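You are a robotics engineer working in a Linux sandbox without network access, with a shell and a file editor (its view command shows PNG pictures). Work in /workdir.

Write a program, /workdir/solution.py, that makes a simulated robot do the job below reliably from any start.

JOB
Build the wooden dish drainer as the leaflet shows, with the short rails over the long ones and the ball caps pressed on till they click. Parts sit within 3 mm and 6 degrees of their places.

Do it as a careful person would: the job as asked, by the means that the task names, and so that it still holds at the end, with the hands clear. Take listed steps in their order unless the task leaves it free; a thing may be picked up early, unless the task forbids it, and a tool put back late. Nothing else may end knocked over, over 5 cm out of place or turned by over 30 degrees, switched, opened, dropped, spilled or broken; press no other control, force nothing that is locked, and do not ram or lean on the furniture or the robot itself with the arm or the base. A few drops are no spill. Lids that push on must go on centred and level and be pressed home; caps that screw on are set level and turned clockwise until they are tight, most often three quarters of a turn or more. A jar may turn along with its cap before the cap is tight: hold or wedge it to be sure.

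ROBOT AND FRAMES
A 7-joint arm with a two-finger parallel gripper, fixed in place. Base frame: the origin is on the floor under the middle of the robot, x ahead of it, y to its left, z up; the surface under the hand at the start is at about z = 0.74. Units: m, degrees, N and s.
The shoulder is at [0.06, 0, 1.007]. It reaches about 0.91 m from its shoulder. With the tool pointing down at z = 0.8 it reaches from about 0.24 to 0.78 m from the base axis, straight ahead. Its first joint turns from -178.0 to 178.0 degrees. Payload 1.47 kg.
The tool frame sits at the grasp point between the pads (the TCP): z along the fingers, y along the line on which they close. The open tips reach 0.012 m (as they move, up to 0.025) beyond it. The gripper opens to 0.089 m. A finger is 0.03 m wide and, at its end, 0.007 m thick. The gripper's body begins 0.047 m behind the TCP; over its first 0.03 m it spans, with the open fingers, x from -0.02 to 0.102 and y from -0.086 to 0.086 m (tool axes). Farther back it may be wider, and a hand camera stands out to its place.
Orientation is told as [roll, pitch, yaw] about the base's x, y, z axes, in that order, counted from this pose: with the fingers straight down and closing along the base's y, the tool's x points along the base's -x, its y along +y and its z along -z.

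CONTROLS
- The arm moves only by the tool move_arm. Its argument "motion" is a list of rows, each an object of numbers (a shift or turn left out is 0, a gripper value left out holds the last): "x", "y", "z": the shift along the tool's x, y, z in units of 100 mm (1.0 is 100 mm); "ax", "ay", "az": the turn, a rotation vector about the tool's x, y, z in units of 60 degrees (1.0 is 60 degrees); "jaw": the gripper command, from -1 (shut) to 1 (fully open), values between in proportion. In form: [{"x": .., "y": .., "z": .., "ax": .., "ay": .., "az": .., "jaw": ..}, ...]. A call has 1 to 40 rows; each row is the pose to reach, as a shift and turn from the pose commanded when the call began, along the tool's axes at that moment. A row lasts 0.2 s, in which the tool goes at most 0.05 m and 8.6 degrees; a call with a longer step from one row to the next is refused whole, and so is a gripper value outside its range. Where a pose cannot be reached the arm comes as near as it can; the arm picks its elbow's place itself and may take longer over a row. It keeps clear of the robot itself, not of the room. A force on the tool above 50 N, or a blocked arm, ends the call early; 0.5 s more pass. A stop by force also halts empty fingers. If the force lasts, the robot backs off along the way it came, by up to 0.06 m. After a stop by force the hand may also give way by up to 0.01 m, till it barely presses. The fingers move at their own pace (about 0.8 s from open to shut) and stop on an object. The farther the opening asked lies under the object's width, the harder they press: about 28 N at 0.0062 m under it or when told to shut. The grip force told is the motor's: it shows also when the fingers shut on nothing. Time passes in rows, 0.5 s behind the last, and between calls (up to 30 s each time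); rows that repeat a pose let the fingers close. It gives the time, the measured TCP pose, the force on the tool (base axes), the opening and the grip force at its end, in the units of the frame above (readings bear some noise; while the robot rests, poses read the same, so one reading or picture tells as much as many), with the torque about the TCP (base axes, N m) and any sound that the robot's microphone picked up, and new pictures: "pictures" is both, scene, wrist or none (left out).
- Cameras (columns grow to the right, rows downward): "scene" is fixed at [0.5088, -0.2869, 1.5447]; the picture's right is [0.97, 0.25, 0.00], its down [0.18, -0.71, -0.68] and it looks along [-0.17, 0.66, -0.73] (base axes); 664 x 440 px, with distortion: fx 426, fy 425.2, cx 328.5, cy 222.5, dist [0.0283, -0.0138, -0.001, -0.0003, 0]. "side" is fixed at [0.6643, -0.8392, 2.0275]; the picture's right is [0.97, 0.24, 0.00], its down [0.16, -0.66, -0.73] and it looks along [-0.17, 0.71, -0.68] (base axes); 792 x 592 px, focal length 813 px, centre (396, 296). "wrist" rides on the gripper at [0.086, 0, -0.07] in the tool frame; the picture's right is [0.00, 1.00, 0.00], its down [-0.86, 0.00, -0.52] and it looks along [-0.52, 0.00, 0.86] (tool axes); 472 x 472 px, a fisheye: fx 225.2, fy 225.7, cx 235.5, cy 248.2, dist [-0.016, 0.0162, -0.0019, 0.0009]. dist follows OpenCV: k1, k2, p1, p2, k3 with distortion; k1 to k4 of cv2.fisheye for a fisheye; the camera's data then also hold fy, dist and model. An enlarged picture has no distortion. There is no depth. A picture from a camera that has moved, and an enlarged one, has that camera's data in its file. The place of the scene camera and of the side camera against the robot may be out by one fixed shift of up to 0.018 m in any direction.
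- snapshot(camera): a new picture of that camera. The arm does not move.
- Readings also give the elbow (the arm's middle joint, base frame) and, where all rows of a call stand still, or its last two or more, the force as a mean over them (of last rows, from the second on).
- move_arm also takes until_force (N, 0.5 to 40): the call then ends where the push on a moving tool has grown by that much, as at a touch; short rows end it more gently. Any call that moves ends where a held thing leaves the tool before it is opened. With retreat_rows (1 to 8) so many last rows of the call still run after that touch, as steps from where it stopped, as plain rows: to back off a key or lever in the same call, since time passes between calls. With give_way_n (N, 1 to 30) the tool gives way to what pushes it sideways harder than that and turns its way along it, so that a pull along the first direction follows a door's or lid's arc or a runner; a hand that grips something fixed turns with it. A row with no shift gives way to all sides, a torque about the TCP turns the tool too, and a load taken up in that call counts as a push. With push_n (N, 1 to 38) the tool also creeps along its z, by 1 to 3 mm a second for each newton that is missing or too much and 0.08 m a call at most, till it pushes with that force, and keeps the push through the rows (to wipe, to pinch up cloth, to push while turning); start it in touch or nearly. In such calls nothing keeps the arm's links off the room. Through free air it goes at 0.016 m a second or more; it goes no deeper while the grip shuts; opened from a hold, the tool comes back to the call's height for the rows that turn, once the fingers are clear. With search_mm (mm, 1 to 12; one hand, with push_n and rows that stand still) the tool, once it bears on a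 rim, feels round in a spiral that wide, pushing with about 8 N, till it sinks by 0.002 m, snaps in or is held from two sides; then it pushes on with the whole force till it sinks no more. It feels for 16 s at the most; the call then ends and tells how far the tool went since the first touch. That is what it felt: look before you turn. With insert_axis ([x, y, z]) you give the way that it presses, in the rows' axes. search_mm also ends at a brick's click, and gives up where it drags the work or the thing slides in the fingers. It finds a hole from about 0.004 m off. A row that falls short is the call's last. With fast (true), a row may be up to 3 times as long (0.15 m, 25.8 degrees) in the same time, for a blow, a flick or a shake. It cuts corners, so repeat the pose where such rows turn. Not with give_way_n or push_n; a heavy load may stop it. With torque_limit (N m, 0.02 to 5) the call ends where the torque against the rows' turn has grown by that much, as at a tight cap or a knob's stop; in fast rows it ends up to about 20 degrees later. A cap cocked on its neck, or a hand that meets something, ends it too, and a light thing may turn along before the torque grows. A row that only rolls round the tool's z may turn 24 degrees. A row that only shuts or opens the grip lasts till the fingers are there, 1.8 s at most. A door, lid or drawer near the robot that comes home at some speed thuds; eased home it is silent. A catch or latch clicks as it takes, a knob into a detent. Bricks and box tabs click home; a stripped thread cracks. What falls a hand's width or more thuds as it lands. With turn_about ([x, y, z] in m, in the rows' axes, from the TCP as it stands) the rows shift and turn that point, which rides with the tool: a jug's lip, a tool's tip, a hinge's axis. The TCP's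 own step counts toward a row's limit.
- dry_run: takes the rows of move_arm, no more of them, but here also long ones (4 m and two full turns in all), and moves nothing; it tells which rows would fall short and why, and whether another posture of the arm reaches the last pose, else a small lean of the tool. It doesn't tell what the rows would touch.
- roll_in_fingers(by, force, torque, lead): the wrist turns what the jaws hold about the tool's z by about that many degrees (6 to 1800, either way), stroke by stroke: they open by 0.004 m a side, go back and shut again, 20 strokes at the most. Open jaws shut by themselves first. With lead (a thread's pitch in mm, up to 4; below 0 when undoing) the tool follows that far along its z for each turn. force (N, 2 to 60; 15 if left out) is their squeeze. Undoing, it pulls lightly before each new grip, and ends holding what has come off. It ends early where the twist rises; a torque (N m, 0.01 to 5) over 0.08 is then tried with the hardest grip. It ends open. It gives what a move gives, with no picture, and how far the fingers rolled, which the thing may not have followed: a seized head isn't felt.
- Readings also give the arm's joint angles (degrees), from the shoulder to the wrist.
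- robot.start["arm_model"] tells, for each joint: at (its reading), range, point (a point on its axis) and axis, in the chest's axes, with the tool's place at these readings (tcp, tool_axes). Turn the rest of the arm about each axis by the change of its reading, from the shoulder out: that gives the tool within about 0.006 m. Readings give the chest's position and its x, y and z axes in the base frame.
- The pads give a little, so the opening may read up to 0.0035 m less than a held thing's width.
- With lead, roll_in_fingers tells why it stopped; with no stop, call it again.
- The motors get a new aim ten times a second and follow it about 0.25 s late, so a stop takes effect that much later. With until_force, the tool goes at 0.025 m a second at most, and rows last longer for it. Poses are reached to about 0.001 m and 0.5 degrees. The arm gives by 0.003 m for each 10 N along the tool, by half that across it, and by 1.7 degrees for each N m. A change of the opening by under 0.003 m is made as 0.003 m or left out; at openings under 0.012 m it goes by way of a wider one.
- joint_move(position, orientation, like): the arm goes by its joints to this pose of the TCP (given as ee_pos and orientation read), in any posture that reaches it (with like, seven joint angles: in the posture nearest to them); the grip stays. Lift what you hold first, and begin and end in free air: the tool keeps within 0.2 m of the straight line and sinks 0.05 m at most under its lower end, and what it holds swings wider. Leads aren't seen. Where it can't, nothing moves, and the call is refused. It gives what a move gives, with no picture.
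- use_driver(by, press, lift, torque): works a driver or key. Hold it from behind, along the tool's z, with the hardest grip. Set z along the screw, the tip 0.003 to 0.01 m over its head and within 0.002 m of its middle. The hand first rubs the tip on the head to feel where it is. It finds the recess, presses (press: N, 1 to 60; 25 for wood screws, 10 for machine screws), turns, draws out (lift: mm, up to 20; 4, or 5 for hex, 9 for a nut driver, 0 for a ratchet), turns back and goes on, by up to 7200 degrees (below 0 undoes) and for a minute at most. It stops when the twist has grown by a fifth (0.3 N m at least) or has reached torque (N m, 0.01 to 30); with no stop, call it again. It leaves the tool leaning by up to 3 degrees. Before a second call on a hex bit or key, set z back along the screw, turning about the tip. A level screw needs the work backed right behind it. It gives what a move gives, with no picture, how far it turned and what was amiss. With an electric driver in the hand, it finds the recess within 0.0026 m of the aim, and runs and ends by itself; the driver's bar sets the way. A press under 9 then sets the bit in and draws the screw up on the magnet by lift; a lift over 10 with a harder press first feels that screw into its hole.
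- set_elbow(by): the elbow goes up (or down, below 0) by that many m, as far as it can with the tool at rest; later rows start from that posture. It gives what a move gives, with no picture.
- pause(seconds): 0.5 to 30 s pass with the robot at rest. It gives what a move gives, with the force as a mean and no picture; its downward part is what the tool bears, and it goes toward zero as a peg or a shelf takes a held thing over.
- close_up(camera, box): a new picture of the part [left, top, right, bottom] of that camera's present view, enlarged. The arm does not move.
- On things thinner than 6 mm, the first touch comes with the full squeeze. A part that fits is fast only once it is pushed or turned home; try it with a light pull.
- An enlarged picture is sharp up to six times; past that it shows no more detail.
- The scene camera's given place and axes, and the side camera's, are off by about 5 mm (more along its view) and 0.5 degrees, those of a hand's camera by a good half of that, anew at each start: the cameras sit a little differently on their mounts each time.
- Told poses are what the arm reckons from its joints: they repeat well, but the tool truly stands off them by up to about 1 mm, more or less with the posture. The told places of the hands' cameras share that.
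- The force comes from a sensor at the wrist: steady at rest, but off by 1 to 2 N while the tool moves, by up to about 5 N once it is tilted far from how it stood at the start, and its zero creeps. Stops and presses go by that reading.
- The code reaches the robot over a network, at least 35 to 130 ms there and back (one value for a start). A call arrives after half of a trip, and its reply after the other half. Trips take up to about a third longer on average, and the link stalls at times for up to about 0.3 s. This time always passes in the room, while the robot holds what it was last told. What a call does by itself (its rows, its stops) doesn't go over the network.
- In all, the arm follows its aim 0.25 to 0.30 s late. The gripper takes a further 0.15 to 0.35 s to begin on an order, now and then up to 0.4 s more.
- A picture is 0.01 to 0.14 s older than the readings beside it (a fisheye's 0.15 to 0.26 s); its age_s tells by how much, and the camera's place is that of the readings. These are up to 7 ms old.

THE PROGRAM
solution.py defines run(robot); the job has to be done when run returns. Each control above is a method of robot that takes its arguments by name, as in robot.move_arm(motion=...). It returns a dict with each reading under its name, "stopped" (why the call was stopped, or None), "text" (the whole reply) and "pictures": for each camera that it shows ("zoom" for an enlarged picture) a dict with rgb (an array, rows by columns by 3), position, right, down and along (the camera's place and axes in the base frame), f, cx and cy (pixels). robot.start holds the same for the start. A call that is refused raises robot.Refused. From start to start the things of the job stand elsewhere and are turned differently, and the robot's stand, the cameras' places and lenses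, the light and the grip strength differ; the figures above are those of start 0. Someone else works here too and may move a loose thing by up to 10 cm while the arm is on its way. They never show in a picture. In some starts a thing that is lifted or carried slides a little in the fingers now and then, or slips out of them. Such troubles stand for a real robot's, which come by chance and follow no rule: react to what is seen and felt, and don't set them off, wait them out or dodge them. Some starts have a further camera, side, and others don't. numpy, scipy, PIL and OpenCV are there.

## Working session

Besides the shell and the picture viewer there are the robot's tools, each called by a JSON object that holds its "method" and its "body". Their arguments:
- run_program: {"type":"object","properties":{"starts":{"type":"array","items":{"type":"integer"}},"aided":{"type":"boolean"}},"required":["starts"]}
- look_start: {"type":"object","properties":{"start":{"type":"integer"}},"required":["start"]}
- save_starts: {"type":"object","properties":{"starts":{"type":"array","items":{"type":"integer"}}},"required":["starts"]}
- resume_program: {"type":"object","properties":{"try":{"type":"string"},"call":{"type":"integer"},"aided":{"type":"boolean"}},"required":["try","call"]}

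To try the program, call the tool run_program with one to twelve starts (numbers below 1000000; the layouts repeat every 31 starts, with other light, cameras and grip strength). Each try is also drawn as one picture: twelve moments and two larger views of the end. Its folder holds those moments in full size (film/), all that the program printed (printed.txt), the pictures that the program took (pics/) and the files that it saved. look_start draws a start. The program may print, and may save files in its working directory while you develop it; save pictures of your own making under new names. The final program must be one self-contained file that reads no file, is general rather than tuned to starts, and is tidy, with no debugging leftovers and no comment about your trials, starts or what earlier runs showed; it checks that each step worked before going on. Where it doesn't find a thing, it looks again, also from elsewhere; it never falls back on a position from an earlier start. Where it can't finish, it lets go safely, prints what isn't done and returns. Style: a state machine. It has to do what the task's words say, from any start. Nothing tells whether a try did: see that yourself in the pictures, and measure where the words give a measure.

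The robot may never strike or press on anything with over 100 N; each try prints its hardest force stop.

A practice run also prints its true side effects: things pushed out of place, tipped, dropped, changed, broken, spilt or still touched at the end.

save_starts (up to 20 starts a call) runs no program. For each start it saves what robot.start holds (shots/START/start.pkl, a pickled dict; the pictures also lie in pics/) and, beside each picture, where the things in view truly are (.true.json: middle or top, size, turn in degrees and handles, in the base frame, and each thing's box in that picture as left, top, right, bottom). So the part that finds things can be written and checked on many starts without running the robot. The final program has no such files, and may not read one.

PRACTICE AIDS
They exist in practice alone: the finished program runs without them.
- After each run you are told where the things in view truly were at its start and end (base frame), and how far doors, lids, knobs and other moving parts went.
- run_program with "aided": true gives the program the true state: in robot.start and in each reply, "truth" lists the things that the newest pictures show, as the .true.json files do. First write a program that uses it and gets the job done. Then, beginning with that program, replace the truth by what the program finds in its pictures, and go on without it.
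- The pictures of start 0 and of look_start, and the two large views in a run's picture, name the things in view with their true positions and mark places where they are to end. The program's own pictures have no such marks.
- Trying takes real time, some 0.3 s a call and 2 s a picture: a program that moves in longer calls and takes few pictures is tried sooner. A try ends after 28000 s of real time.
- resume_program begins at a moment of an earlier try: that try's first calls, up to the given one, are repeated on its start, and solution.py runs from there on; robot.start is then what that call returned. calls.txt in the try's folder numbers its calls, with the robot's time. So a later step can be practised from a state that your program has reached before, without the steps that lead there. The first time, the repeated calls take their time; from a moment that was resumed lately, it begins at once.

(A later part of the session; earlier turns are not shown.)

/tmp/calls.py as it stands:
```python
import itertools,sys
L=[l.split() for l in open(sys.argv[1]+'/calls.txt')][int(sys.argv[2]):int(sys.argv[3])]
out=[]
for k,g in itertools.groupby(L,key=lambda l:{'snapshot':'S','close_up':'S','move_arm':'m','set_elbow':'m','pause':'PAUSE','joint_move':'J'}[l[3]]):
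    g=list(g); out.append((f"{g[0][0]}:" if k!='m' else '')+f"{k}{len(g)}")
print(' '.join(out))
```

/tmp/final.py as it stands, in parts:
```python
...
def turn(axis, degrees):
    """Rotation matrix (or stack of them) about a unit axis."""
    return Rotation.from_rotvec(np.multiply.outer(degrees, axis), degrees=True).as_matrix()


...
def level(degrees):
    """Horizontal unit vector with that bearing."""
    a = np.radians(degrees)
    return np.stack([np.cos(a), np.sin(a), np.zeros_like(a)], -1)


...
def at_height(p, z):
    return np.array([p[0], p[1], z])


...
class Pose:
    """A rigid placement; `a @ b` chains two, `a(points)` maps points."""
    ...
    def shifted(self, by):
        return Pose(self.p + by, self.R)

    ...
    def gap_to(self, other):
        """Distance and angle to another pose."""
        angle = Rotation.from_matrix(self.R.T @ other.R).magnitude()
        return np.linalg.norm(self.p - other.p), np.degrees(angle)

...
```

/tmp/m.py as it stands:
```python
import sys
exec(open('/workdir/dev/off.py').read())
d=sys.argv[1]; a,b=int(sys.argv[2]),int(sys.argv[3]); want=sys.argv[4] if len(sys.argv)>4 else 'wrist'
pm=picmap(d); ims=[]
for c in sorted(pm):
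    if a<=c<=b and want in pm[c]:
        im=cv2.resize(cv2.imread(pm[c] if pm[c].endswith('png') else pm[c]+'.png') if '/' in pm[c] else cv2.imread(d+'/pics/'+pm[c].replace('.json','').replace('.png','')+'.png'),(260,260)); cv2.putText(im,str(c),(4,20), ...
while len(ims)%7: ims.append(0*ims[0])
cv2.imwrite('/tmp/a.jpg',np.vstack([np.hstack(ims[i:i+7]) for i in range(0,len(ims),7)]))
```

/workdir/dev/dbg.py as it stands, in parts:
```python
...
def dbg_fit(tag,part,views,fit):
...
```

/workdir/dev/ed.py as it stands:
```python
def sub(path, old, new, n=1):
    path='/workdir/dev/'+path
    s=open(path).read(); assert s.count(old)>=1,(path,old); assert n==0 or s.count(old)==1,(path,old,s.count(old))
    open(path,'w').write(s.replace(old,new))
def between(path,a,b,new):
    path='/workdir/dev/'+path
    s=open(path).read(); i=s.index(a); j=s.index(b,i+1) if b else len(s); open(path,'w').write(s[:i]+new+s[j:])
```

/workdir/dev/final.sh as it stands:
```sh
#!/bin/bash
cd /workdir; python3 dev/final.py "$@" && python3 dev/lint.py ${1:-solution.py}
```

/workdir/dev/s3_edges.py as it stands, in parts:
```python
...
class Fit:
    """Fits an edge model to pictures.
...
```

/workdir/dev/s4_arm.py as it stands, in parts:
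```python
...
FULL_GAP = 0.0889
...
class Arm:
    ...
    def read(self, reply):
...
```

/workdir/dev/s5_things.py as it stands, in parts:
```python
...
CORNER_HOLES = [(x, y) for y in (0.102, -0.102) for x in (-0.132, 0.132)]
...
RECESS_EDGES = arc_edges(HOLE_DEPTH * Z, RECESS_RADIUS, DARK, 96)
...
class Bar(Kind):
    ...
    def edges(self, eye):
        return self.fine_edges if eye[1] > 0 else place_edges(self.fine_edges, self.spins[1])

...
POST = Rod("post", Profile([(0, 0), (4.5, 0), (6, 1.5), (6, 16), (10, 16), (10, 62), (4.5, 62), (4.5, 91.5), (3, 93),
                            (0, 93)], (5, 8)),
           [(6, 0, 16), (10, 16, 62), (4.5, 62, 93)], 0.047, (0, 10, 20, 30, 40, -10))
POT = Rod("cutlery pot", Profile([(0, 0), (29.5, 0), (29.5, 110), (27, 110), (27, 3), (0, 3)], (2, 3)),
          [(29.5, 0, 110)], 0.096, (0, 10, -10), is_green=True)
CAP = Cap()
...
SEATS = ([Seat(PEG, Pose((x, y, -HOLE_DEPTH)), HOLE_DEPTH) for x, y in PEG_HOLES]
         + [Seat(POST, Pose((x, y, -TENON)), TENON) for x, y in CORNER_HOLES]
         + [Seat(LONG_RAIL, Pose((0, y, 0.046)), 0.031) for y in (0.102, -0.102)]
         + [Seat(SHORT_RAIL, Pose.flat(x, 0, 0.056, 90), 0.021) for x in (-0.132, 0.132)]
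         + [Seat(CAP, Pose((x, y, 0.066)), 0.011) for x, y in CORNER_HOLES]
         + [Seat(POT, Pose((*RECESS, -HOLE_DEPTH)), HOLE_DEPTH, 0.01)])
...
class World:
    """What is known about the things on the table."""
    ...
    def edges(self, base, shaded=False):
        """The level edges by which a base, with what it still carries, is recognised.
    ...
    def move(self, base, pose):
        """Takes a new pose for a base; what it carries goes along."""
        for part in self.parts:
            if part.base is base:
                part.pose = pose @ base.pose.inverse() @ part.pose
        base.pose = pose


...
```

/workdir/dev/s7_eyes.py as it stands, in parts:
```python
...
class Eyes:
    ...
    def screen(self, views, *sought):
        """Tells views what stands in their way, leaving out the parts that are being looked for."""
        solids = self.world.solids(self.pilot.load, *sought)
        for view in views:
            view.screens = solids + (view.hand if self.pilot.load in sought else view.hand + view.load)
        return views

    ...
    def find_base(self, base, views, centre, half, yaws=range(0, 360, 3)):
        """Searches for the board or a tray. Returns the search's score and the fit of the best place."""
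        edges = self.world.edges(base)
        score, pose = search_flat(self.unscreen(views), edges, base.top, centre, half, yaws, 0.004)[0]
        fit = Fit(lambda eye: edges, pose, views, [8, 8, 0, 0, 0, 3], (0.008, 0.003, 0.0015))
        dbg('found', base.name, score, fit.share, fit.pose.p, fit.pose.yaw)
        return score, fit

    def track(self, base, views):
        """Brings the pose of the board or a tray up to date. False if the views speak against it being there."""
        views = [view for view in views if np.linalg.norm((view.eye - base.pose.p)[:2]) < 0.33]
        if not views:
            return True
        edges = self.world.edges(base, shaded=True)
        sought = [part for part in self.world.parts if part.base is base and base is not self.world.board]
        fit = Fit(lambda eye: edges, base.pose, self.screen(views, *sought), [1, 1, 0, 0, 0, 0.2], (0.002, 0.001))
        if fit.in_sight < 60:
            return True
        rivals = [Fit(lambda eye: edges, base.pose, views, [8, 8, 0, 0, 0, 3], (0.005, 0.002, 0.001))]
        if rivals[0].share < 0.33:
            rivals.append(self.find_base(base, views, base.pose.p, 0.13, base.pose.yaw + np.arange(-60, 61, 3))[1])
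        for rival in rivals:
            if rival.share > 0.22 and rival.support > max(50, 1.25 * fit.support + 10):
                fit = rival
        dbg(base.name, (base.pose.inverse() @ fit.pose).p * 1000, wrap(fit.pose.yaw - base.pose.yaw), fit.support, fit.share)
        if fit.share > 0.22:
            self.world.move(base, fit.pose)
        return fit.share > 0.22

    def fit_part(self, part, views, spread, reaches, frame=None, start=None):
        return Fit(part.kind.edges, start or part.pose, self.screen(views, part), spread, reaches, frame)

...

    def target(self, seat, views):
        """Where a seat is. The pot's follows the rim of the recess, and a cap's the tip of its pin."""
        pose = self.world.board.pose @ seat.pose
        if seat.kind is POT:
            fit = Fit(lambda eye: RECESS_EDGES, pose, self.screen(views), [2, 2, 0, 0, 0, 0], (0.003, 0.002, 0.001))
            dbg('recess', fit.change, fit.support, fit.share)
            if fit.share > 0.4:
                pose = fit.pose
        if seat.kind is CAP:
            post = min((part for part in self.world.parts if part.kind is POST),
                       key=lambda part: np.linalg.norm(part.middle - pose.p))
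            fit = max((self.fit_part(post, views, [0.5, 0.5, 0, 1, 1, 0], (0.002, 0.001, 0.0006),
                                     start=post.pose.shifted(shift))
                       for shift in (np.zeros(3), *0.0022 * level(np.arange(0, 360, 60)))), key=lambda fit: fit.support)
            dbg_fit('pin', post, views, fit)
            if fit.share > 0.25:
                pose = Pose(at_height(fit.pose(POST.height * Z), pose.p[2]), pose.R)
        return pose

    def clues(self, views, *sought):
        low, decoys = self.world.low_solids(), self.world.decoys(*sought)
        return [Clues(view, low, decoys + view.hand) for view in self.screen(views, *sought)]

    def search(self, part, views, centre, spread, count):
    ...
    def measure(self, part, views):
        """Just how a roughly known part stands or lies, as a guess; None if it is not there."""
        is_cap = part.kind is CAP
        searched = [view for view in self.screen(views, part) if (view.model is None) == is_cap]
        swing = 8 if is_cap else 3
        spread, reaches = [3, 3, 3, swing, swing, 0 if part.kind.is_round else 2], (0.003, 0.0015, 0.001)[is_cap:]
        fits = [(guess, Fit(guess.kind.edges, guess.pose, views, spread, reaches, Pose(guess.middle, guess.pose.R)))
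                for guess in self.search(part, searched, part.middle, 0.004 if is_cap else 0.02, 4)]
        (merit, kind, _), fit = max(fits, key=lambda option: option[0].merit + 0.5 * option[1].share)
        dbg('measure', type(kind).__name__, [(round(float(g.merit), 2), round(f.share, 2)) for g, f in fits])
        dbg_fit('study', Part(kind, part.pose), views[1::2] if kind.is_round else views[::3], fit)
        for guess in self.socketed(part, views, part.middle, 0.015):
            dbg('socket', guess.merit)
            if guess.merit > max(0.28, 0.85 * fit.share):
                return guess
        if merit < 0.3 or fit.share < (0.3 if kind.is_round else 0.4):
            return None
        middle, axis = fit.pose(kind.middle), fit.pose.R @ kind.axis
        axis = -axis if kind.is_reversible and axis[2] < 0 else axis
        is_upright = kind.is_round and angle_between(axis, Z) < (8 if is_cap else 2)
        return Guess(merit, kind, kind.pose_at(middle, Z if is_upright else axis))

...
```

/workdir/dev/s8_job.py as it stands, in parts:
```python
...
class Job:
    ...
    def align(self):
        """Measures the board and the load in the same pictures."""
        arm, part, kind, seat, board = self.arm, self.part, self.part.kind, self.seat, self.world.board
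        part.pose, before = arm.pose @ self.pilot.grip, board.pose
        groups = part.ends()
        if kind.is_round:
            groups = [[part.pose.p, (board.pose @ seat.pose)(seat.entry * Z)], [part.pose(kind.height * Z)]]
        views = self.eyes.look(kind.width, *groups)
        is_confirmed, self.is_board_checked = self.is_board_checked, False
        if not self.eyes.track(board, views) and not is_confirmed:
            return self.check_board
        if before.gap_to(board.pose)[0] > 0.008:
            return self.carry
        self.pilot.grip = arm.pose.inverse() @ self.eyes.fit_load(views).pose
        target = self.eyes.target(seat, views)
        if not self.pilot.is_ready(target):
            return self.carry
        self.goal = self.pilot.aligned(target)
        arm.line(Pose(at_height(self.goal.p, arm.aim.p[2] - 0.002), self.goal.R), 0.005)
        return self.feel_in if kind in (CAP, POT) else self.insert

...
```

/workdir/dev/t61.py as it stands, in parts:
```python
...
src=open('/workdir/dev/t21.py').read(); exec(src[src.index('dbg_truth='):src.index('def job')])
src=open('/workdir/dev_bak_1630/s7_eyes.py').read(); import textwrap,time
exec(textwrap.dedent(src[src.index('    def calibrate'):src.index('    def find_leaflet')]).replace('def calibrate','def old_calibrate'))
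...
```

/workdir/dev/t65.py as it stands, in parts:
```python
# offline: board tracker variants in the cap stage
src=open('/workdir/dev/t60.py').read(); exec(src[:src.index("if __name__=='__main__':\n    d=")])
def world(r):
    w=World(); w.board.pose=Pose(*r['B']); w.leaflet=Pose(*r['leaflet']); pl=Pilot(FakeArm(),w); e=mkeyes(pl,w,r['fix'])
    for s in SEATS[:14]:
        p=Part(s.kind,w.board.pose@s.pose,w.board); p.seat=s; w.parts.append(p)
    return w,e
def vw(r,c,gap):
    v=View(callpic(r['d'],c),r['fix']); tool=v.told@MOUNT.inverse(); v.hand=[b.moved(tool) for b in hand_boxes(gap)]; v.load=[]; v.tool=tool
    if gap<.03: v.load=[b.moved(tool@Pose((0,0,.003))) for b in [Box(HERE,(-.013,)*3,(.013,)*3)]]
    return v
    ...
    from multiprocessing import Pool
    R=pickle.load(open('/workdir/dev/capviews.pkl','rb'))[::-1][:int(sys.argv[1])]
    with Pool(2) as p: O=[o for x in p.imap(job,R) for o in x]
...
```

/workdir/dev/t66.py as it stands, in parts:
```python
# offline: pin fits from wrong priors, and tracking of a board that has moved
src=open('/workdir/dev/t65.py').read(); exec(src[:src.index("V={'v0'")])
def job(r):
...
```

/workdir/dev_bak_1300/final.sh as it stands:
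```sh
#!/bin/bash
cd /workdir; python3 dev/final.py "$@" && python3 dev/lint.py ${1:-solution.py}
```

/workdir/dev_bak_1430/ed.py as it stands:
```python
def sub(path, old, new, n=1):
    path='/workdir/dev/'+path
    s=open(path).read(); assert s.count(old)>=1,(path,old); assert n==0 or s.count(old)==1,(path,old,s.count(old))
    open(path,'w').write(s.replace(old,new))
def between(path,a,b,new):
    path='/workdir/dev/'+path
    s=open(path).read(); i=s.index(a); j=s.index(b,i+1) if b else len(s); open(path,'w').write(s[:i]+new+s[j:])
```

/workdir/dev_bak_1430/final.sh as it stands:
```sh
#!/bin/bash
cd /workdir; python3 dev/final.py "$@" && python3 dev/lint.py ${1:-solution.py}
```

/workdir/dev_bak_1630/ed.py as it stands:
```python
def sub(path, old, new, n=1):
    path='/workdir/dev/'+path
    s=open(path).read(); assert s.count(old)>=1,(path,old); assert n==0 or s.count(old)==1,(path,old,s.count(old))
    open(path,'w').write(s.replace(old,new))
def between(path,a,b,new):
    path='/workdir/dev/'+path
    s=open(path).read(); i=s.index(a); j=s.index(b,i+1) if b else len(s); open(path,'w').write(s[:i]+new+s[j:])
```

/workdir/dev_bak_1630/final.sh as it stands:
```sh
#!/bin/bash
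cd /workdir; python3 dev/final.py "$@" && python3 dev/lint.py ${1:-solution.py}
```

View /tmp/a.jpg

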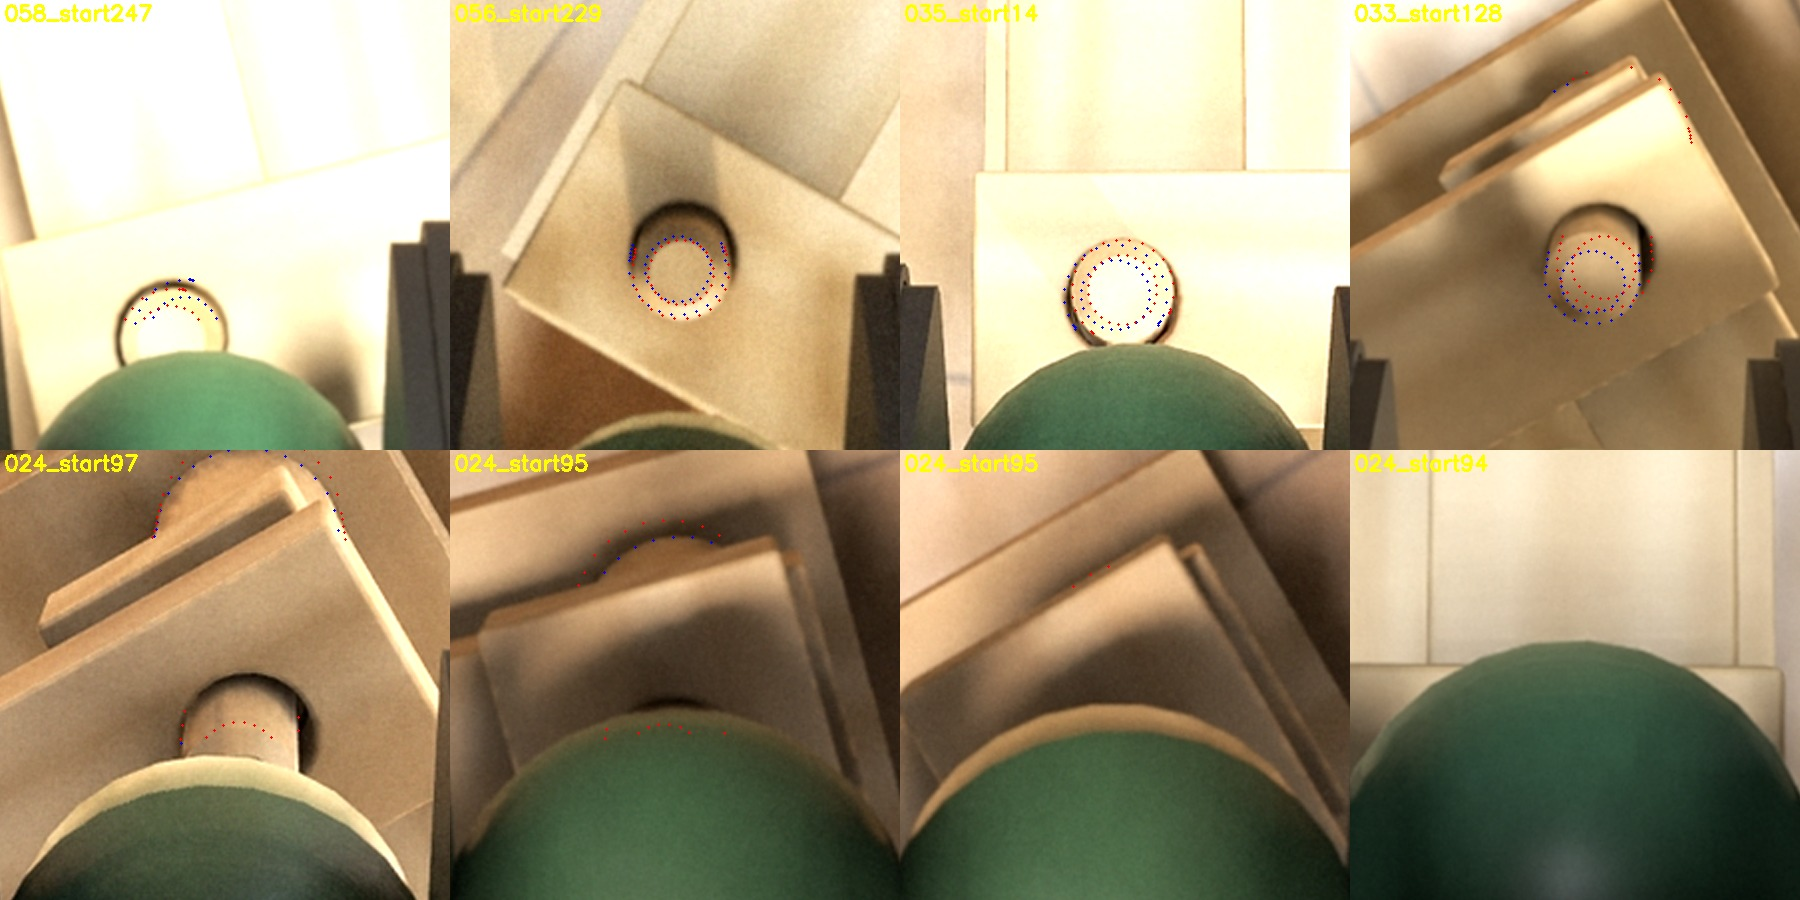

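```bash
cd /workdir && python3 - <<'E'
exec(open('/workdir/dev/ed.py').read())
sub('s7_eyes.py','''            fit = max((self.fit_part(post, views, [0.5, 0.5, 0, 1, 1, 0], (0.002, 0.001, 0.0006),
                                     start=post.pose.shifted(shift))
                       for shift in (np.zeros(3), *0.0022 * level(np.arange(0, 360, 60)))), key=lambda fit: fit.support)
''','''            starts = [post.pose] + [post.pose.shifted(0.002 * level(angle)) for angle in range(0, 360, 45)]
            fit = max((self.fit_part(post, views, [0.5, 0.5, 0, 1, 1, 0], (0.002, 0.001, 0.0006), start=start)
                       for start in starts), key=lambda fit: fit.share - 20 * fit.pose.gap_to(post.pose)[0])
''')
E
cat > dev/t67.py <<'E'
# offline: old and new tracker on a board that has moved; then tracker + pin together
src=open('/workdir/dev/t65.py').read(); exec(src[:src.index("V={'v0'")])
def job(r):
    w,e=world(r); B=w.board.pose; rng=np.random.default_rng(1); out=[]
    C=np.array([(x,y,0) for x,y in CORNER_HOLES]); new=World.edges
    cases=[('align',[c,c+1,c+2],k,.026) for c,k in r['aligns'][:2]]+[('wide',g,None,FULL_GAP) for g in r['groups'][-1:]]
    for tag,calls,k,gap in cases:
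        views=[vw(r,c,gap) for c in calls]
        for off in (8,30,80):
            P=B.shifted(level(rng.uniform(0,360))*off/1000)@Pose(R=turn(Z,rng.normal()*off/10))
            for name in ('old','new'):
                w.edges=(lambda b,shaded=False:new(w,b)) if name=='old' else (lambda b,shaded=False:new(w,b,shaded))
                w.move(w.board,P); ok=e.track(w.board,views)
                err=np.linalg.norm(w.board.pose(C)-B(C),axis=1)*1000
                out.append((tag,off,name,'refused' if not ok else 'found' if (err[k] if k is not None else err.max())<4 else 'WRONG'))
    return out
if __name__=='__main__':
    from multiprocessing import Pool; import collections
    R=pickle.load(open('/workdir/dev/capviews.pkl','rb'))[::-1][:int(sys.argv[1])]
    with Pool(2) as p: O=[o for x in p.imap(job,R) for o in x]
    for key in sorted({o[:3] for o in O}): print(key,dict(collections.Counter(o[3] for o in O if o[:3]==key)))
E
time OMP_NUM_THREADS=1 timeout 570 python3 dev/t67.py 20
```

```text
('align', 8, 'new') {'found': 17, 'WRONG': 14, 'refused': 5}
('align', 8, 'old') {'found': 20, 'WRONG': 10, 'refused': 6}
('align', 30, 'new') {'WRONG': 13, 'found': 17, 'refused': 6}
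('align', 30, 'old') {'WRONG': 13, 'found': 17, 'refused': 6}
('align', 80, 'new') {'WRONG': 8, 'found': 20, 'refused': 8}
('align', 80, 'old') {'WRONG': 9, 'found': 20, 'refused': 7}
('wide', 8, 'new') {'found': 15, 'WRONG': 3}
('wide', 8, 'old') {'found': 18}
('wide', 30, 'new') {'found': 18}
('wide', 30, 'old') {'found': 18}
('wide', 80, 'new') {'found': 18}
('wide', 80, 'old') {'found': 18}
real	3m50.556s
user	7m24.089s
sys	0m7.558s
```

```bash
cd /workdir && python3 - <<'E'
exec(open('/workdir/dev/ed.py').read())
sub('s7_eyes.py','if rivals[0].share < 0.33:','if rivals[0].share < 0.45:')
s=open('/workdir/dev/t67.py').read()
s=s.replace("for off in (8,30,80)","for off in (0,8,30,80)").replace("for name in ('old','new')","for name in ('new',)")
open('/workdir/dev/t67.py','w').write(s)
E
time OMP_NUM_THREADS=1 timeout 570 python3 dev/t67.py 20
```

```text
('align', 0, 'new') {'found': 35, 'WRONG': 1}
('align', 8, 'new') {'WRONG': 10, 'found': 23, 'refused': 3}
('align', 30, 'new') {'WRONG': 11, 'found': 18, 'refused': 7}
('align', 80, 'new') {'WRONG': 11, 'found': 18, 'refused': 7}
('wide', 0, 'new') {'found': 18}
('wide', 8, 'new') {'found': 18}
('wide', 30, 'new') {'found': 18}
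('wide', 80, 'new') {'found': 18}
real	2m15.309s
user	4m18.097s
sys	0m4.685s
```

```bash
cd /workdir && cat > dev/t68.py <<'E'
# offline: tracker + pin on all recorded cap alignments, board unmoved
src=open('/workdir/dev/t65.py').read(); exec(src[:src.index("V={'v0'")])
def job(r):
    global dbg,dbg_fit
    w,e=world(r); B=w.board.pose; out=[]; C=np.array([(x,y,0) for x,y in CORNER_HOLES])
    for c,k in r['aligns']:
        views=[vw(r,c+i,.026) for i in range(3)]; log=[]
        dbg=lambda *a: log.append(a); dbg_fit=lambda t,p,v,f: log.append((t,f.share))
        w.move(w.board,B); ref=e.target(SEATS[14+k],views); ref=ref[0] if isinstance(ref,tuple) else ref
        ok=e.track(w.board,views); err=np.linalg.norm(w.board.pose(C)-B(C),axis=1)[k]*1000
        t=e.target(SEATS[14+k],views); t=t[0] if isinstance(t,tuple) else t
        out.append((err,np.linalg.norm(t.p-ref.p)*1000,log[-1][1],any(l[0]=='found' for l in log),ok,r['d'][-12:],c,[l[-2:] for l in log if l[0]=='board']))
    return out
if __name__=='__main__':
    from multiprocessing import Pool
    R=[r for r in pickle.load(open('/workdir/dev/capviews.pkl','rb')) if r['d'].split('/')[-1]>'032']
    with Pool(2) as p: O=[o for x in p.imap(job,R) for o in x]
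    E=np.array([o[:5] for o in O],float); print(len(E),'board',np.percentile(E[:,0],[50,90,97,100]).round(2),'pin',np.percentile(E[:,1],[50,90,97,100]).round(2),'share',np.percentile(E[:,2],[0,3,10,50]).round(2),'searched',E[:,3].sum(),'ok',E[:,4].sum())
    for o in O:
        if o[0]>2.2 or o[1]>.5 or o[2]<.5: print(np.round(o[:3],2),*o[3:])
E
time OMP_NUM_THREADS=1 timeout 570 python3 dev/t68.py
```

```text
187 board [0.88 1.32 1.65 4.12] pin [0.01 0.02 0.04 6.16] share [0.44 0.56 0.64 0.71] searched 14.0 ok 187.0
[4.12 6.16 0.44] True True 059_start227 326 [(241, np.float64(0.3380084151472651))]
real	3m0.960s
user	5m53.382s
sys	0m1.565s
```

```bash
cd /workdir && python3 - <<'E'
exec(open('/workdir/dev/ed.py').read())
between('s7_eyes.py','''        edges = self.world.edges(base, shaded=True)''','''        for rival in rivals:''','''        edges = self.world.edges(base, shaded=True)
        sought = [part for part in self.world.parts if part.base is base and base is not self.world.board]

        def settled(pose):
            return Fit(lambda eye: edges, pose, self.screen(views, *sought), [1, 1, 0, 0, 0, 0.2], (0.002, 0.001))

        fit = settled(base.pose)
        if fit.in_sight < 60:
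            return True
        rivals = [Fit(lambda eye: edges, base.pose, views, [8, 8, 0, 0, 0, 3], (0.005, 0.002, 0.001))]
        if rivals[0].share < 0.45:
            _, found = self.find_base(base, views, base.pose.p, 0.13, base.pose.yaw + np.arange(-60, 61, 3))
            rivals.append(settled(found.pose))
''')
E
time OMP_NUM_THREADS=1 timeout 570 python3 dev/t68.py;  OMP_NUM_THREADS=1 timeout 570 python3 dev/t67.py 20
```

```text
187 board [0.87 1.3  1.64 2.19] pin [0.01 0.02 0.04 0.07] share [0.5  0.57 0.64 0.71] searched 14.0 ok 187.0
('align', 0, 'new') {'found': 36}
('align', 8, 'new') {'WRONG': 13, 'found': 21, 'refused': 2}
('align', 30, 'new') {'WRONG': 10, 'found': 22, 'refused': 4}
('align', 80, 'new') {'WRONG': 12, 'found': 19, 'refused': 5}
('wide', 0, 'new') {'found': 18}
('wide', 8, 'new') {'found': 18}
('wide', 30, 'new') {'found': 18}
('wide', 80, 'new') {'found': 18}
real	2m42.376s
user	5m17.215s
sys	0m0.680s
```

```bash
cd /workdir && python3 - <<'E'
exec(open('/workdir/dev/ed.py').read())
between('s7_eyes.py','''    def target(self, seat, views):''','''    def clues(self''','''    def target(self, seat, views):
        """Where a seat is, and whether it shows clearly.

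        The pot's seat follows the rim of the recess, and a cap's the tip of its pin.
        """
        pose = self.world.board.pose @ seat.pose
        if seat.kind is POT:
            fit = Fit(lambda eye: RECESS_EDGES, pose, self.screen(views), [2, 2, 0, 0, 0, 0], (0.003, 0.002, 0.001))
            dbg('recess', fit.change, fit.support, fit.share)
            return (fit.pose, True) if fit.share > 0.4 else (pose, False)
        if seat.kind is CAP:
            post = min((part for part in self.world.parts if part.kind is POST),
                       key=lambda part: np.linalg.norm(part.middle - pose.p))
            starts = [post.pose] + [post.pose.shifted(0.002 * level(angle)) for angle in range(0, 360, 45)]
            fit = max((self.fit_part(post, views, [0.5, 0.5, 0, 1, 1, 0], (0.002, 0.001, 0.0006), start=start)
                       for start in starts), key=lambda fit: fit.share - 20 * fit.pose.gap_to(post.pose)[0])
            dbg_fit('pin', post, views, fit)
            if fit.share > 0.35:
                pose = Pose(at_height(fit.pose(POST.height * Z), pose.p[2]), pose.R)
            return pose, fit.share > 0.45
        return pose, True

''')
sub('s8_job.py','''        target = self.eyes.target(seat, views)
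''','''        target, is_clear = self.eyes.target(seat, views)
        if not is_clear and not is_confirmed:
            return self.check_board
''')
E
grep -h "^recess" runs/0[3-5]*/debug.txt | awk '{print $NF}' | sort -n | head -8 | tr '\n' ' '; echo; python3 /tmp/calls.py runs/059_start221 400 490; python3 /tmp/m.py runs/059_start221 415 485
```

```text
0.6636 0.6842 0.7059 0.7288 0.7328 0.7456 0.7456 0.7459 
m2 403:S3 m20 426:S2 m2 430:S2 m2 434:S2 m2 438:S2 440:PAUSE1 m3 444:S2 m2 448:S2 m2 452:S2 454:PAUSE1 m3 458:S1 m1 460:S1 m2 463:S1 m1 465:S2 m1 468:S2 m1 471:S2 m1 474:S2 m5 481:S3 m7
```

View /tmp/a.jpg

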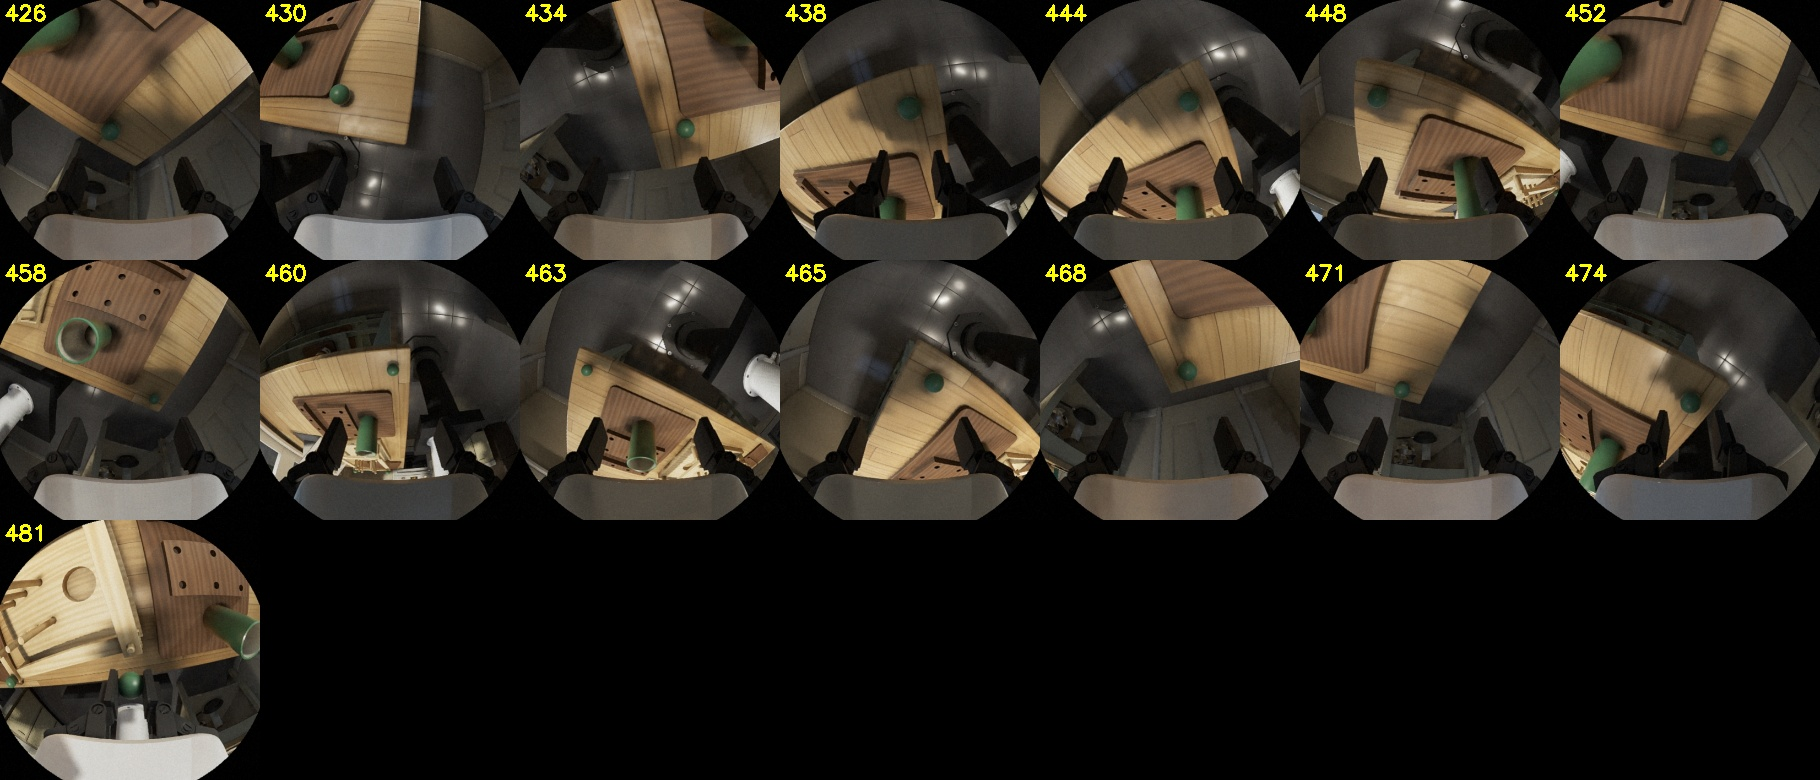

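```bash
cd /workdir && dev/final.sh && cp solution.py final_v5.py && diff final_v4.py final_v5.py
```

```text
2426 lines
1023,1024c1023,1027
<     def edges(self, base):
<         """The level edges by which a base, with what it still carries, is recognised."""
---
>     def edges(self, base, shaded=False):
>         """The level edges by which a base, with what it still carries, is recognised.
> 
>         If `shaded`, the top of a fitted rail may be darker than its side.
>         """
1026a1030,1031
>             for rows in rails if shaded else ():
>                 rows[rows[:, 9] == BRIGHT, 9] = EITHER
1834c1839
<         edges = self.world.edges(base)
---
>         edges = self.world.edges(base, shaded=True)
1836c1841,1845
<         fit = Fit(lambda eye: edges, base.pose, self.screen(views, *sought), [1, 1, 0, 0, 0, 0.2], (0.002, 0.001))
---
> 
>         def settled(pose):
>             return Fit(lambda eye: edges, pose, self.screen(views, *sought), [1, 1, 0, 0, 0, 0.2], (0.002, 0.001))
> 
>         fit = settled(base.pose)
1840,1841c1849,1851
<         if rivals[0].share < 0.33:
<             rivals.append(self.find_base(base, views, base.pose.p, 0.13, base.pose.yaw + np.arange(-60, 61, 3))[1])
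---
>         if rivals[0].share < 0.45:
>             _, found = self.find_base(base, views, base.pose.p, 0.13, base.pose.yaw + np.arange(-60, 61, 3))
>             rivals.append(settled(found.pose))
1872c1882,1885
<         """Where a seat is. The pot's follows the rim of the recess, and a cap's the tip of its pin."""
---
>         """Where a seat is, and whether it shows clearly.
> 
>         The pot's seat follows the rim of the recess, and a cap's the tip of its pin.
>         """
1876,1877c1889
<             if fit.share > 0.4:
<                 pose = fit.pose
---
>             return (fit.pose, True) if fit.share > 0.4 else (pose, False)
1881,1882c1893,1896
<             fit = self.fit_part(post, views, [0.5, 0.5, 0, 1, 1, 0], (0.002, 0.001, 0.0006))
<             if fit.share > 0.25:
---
>             starts = [post.pose] + [post.pose.shifted(0.002 * level(angle)) for angle in range(0, 360, 45)]
>             fit = max((self.fit_part(post, views, [0.5, 0.5, 0, 1, 1, 0], (0.002, 0.001, 0.0006), start=start)
>                        for start in starts), key=lambda fit: fit.share - 20 * fit.pose.gap_to(post.pose)[0])
>             if fit.share > 0.35:
1884c1898,1899
<         return pose
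---
>             return pose, fit.share > 0.45
>         return pose, True
2239c2254,2256
<         target = self.eyes.target(seat, views)
---
>         target, is_clear = self.eyes.target(seat, views)
>         if not is_clear and not is_confirmed:
>             return self.check_board
```

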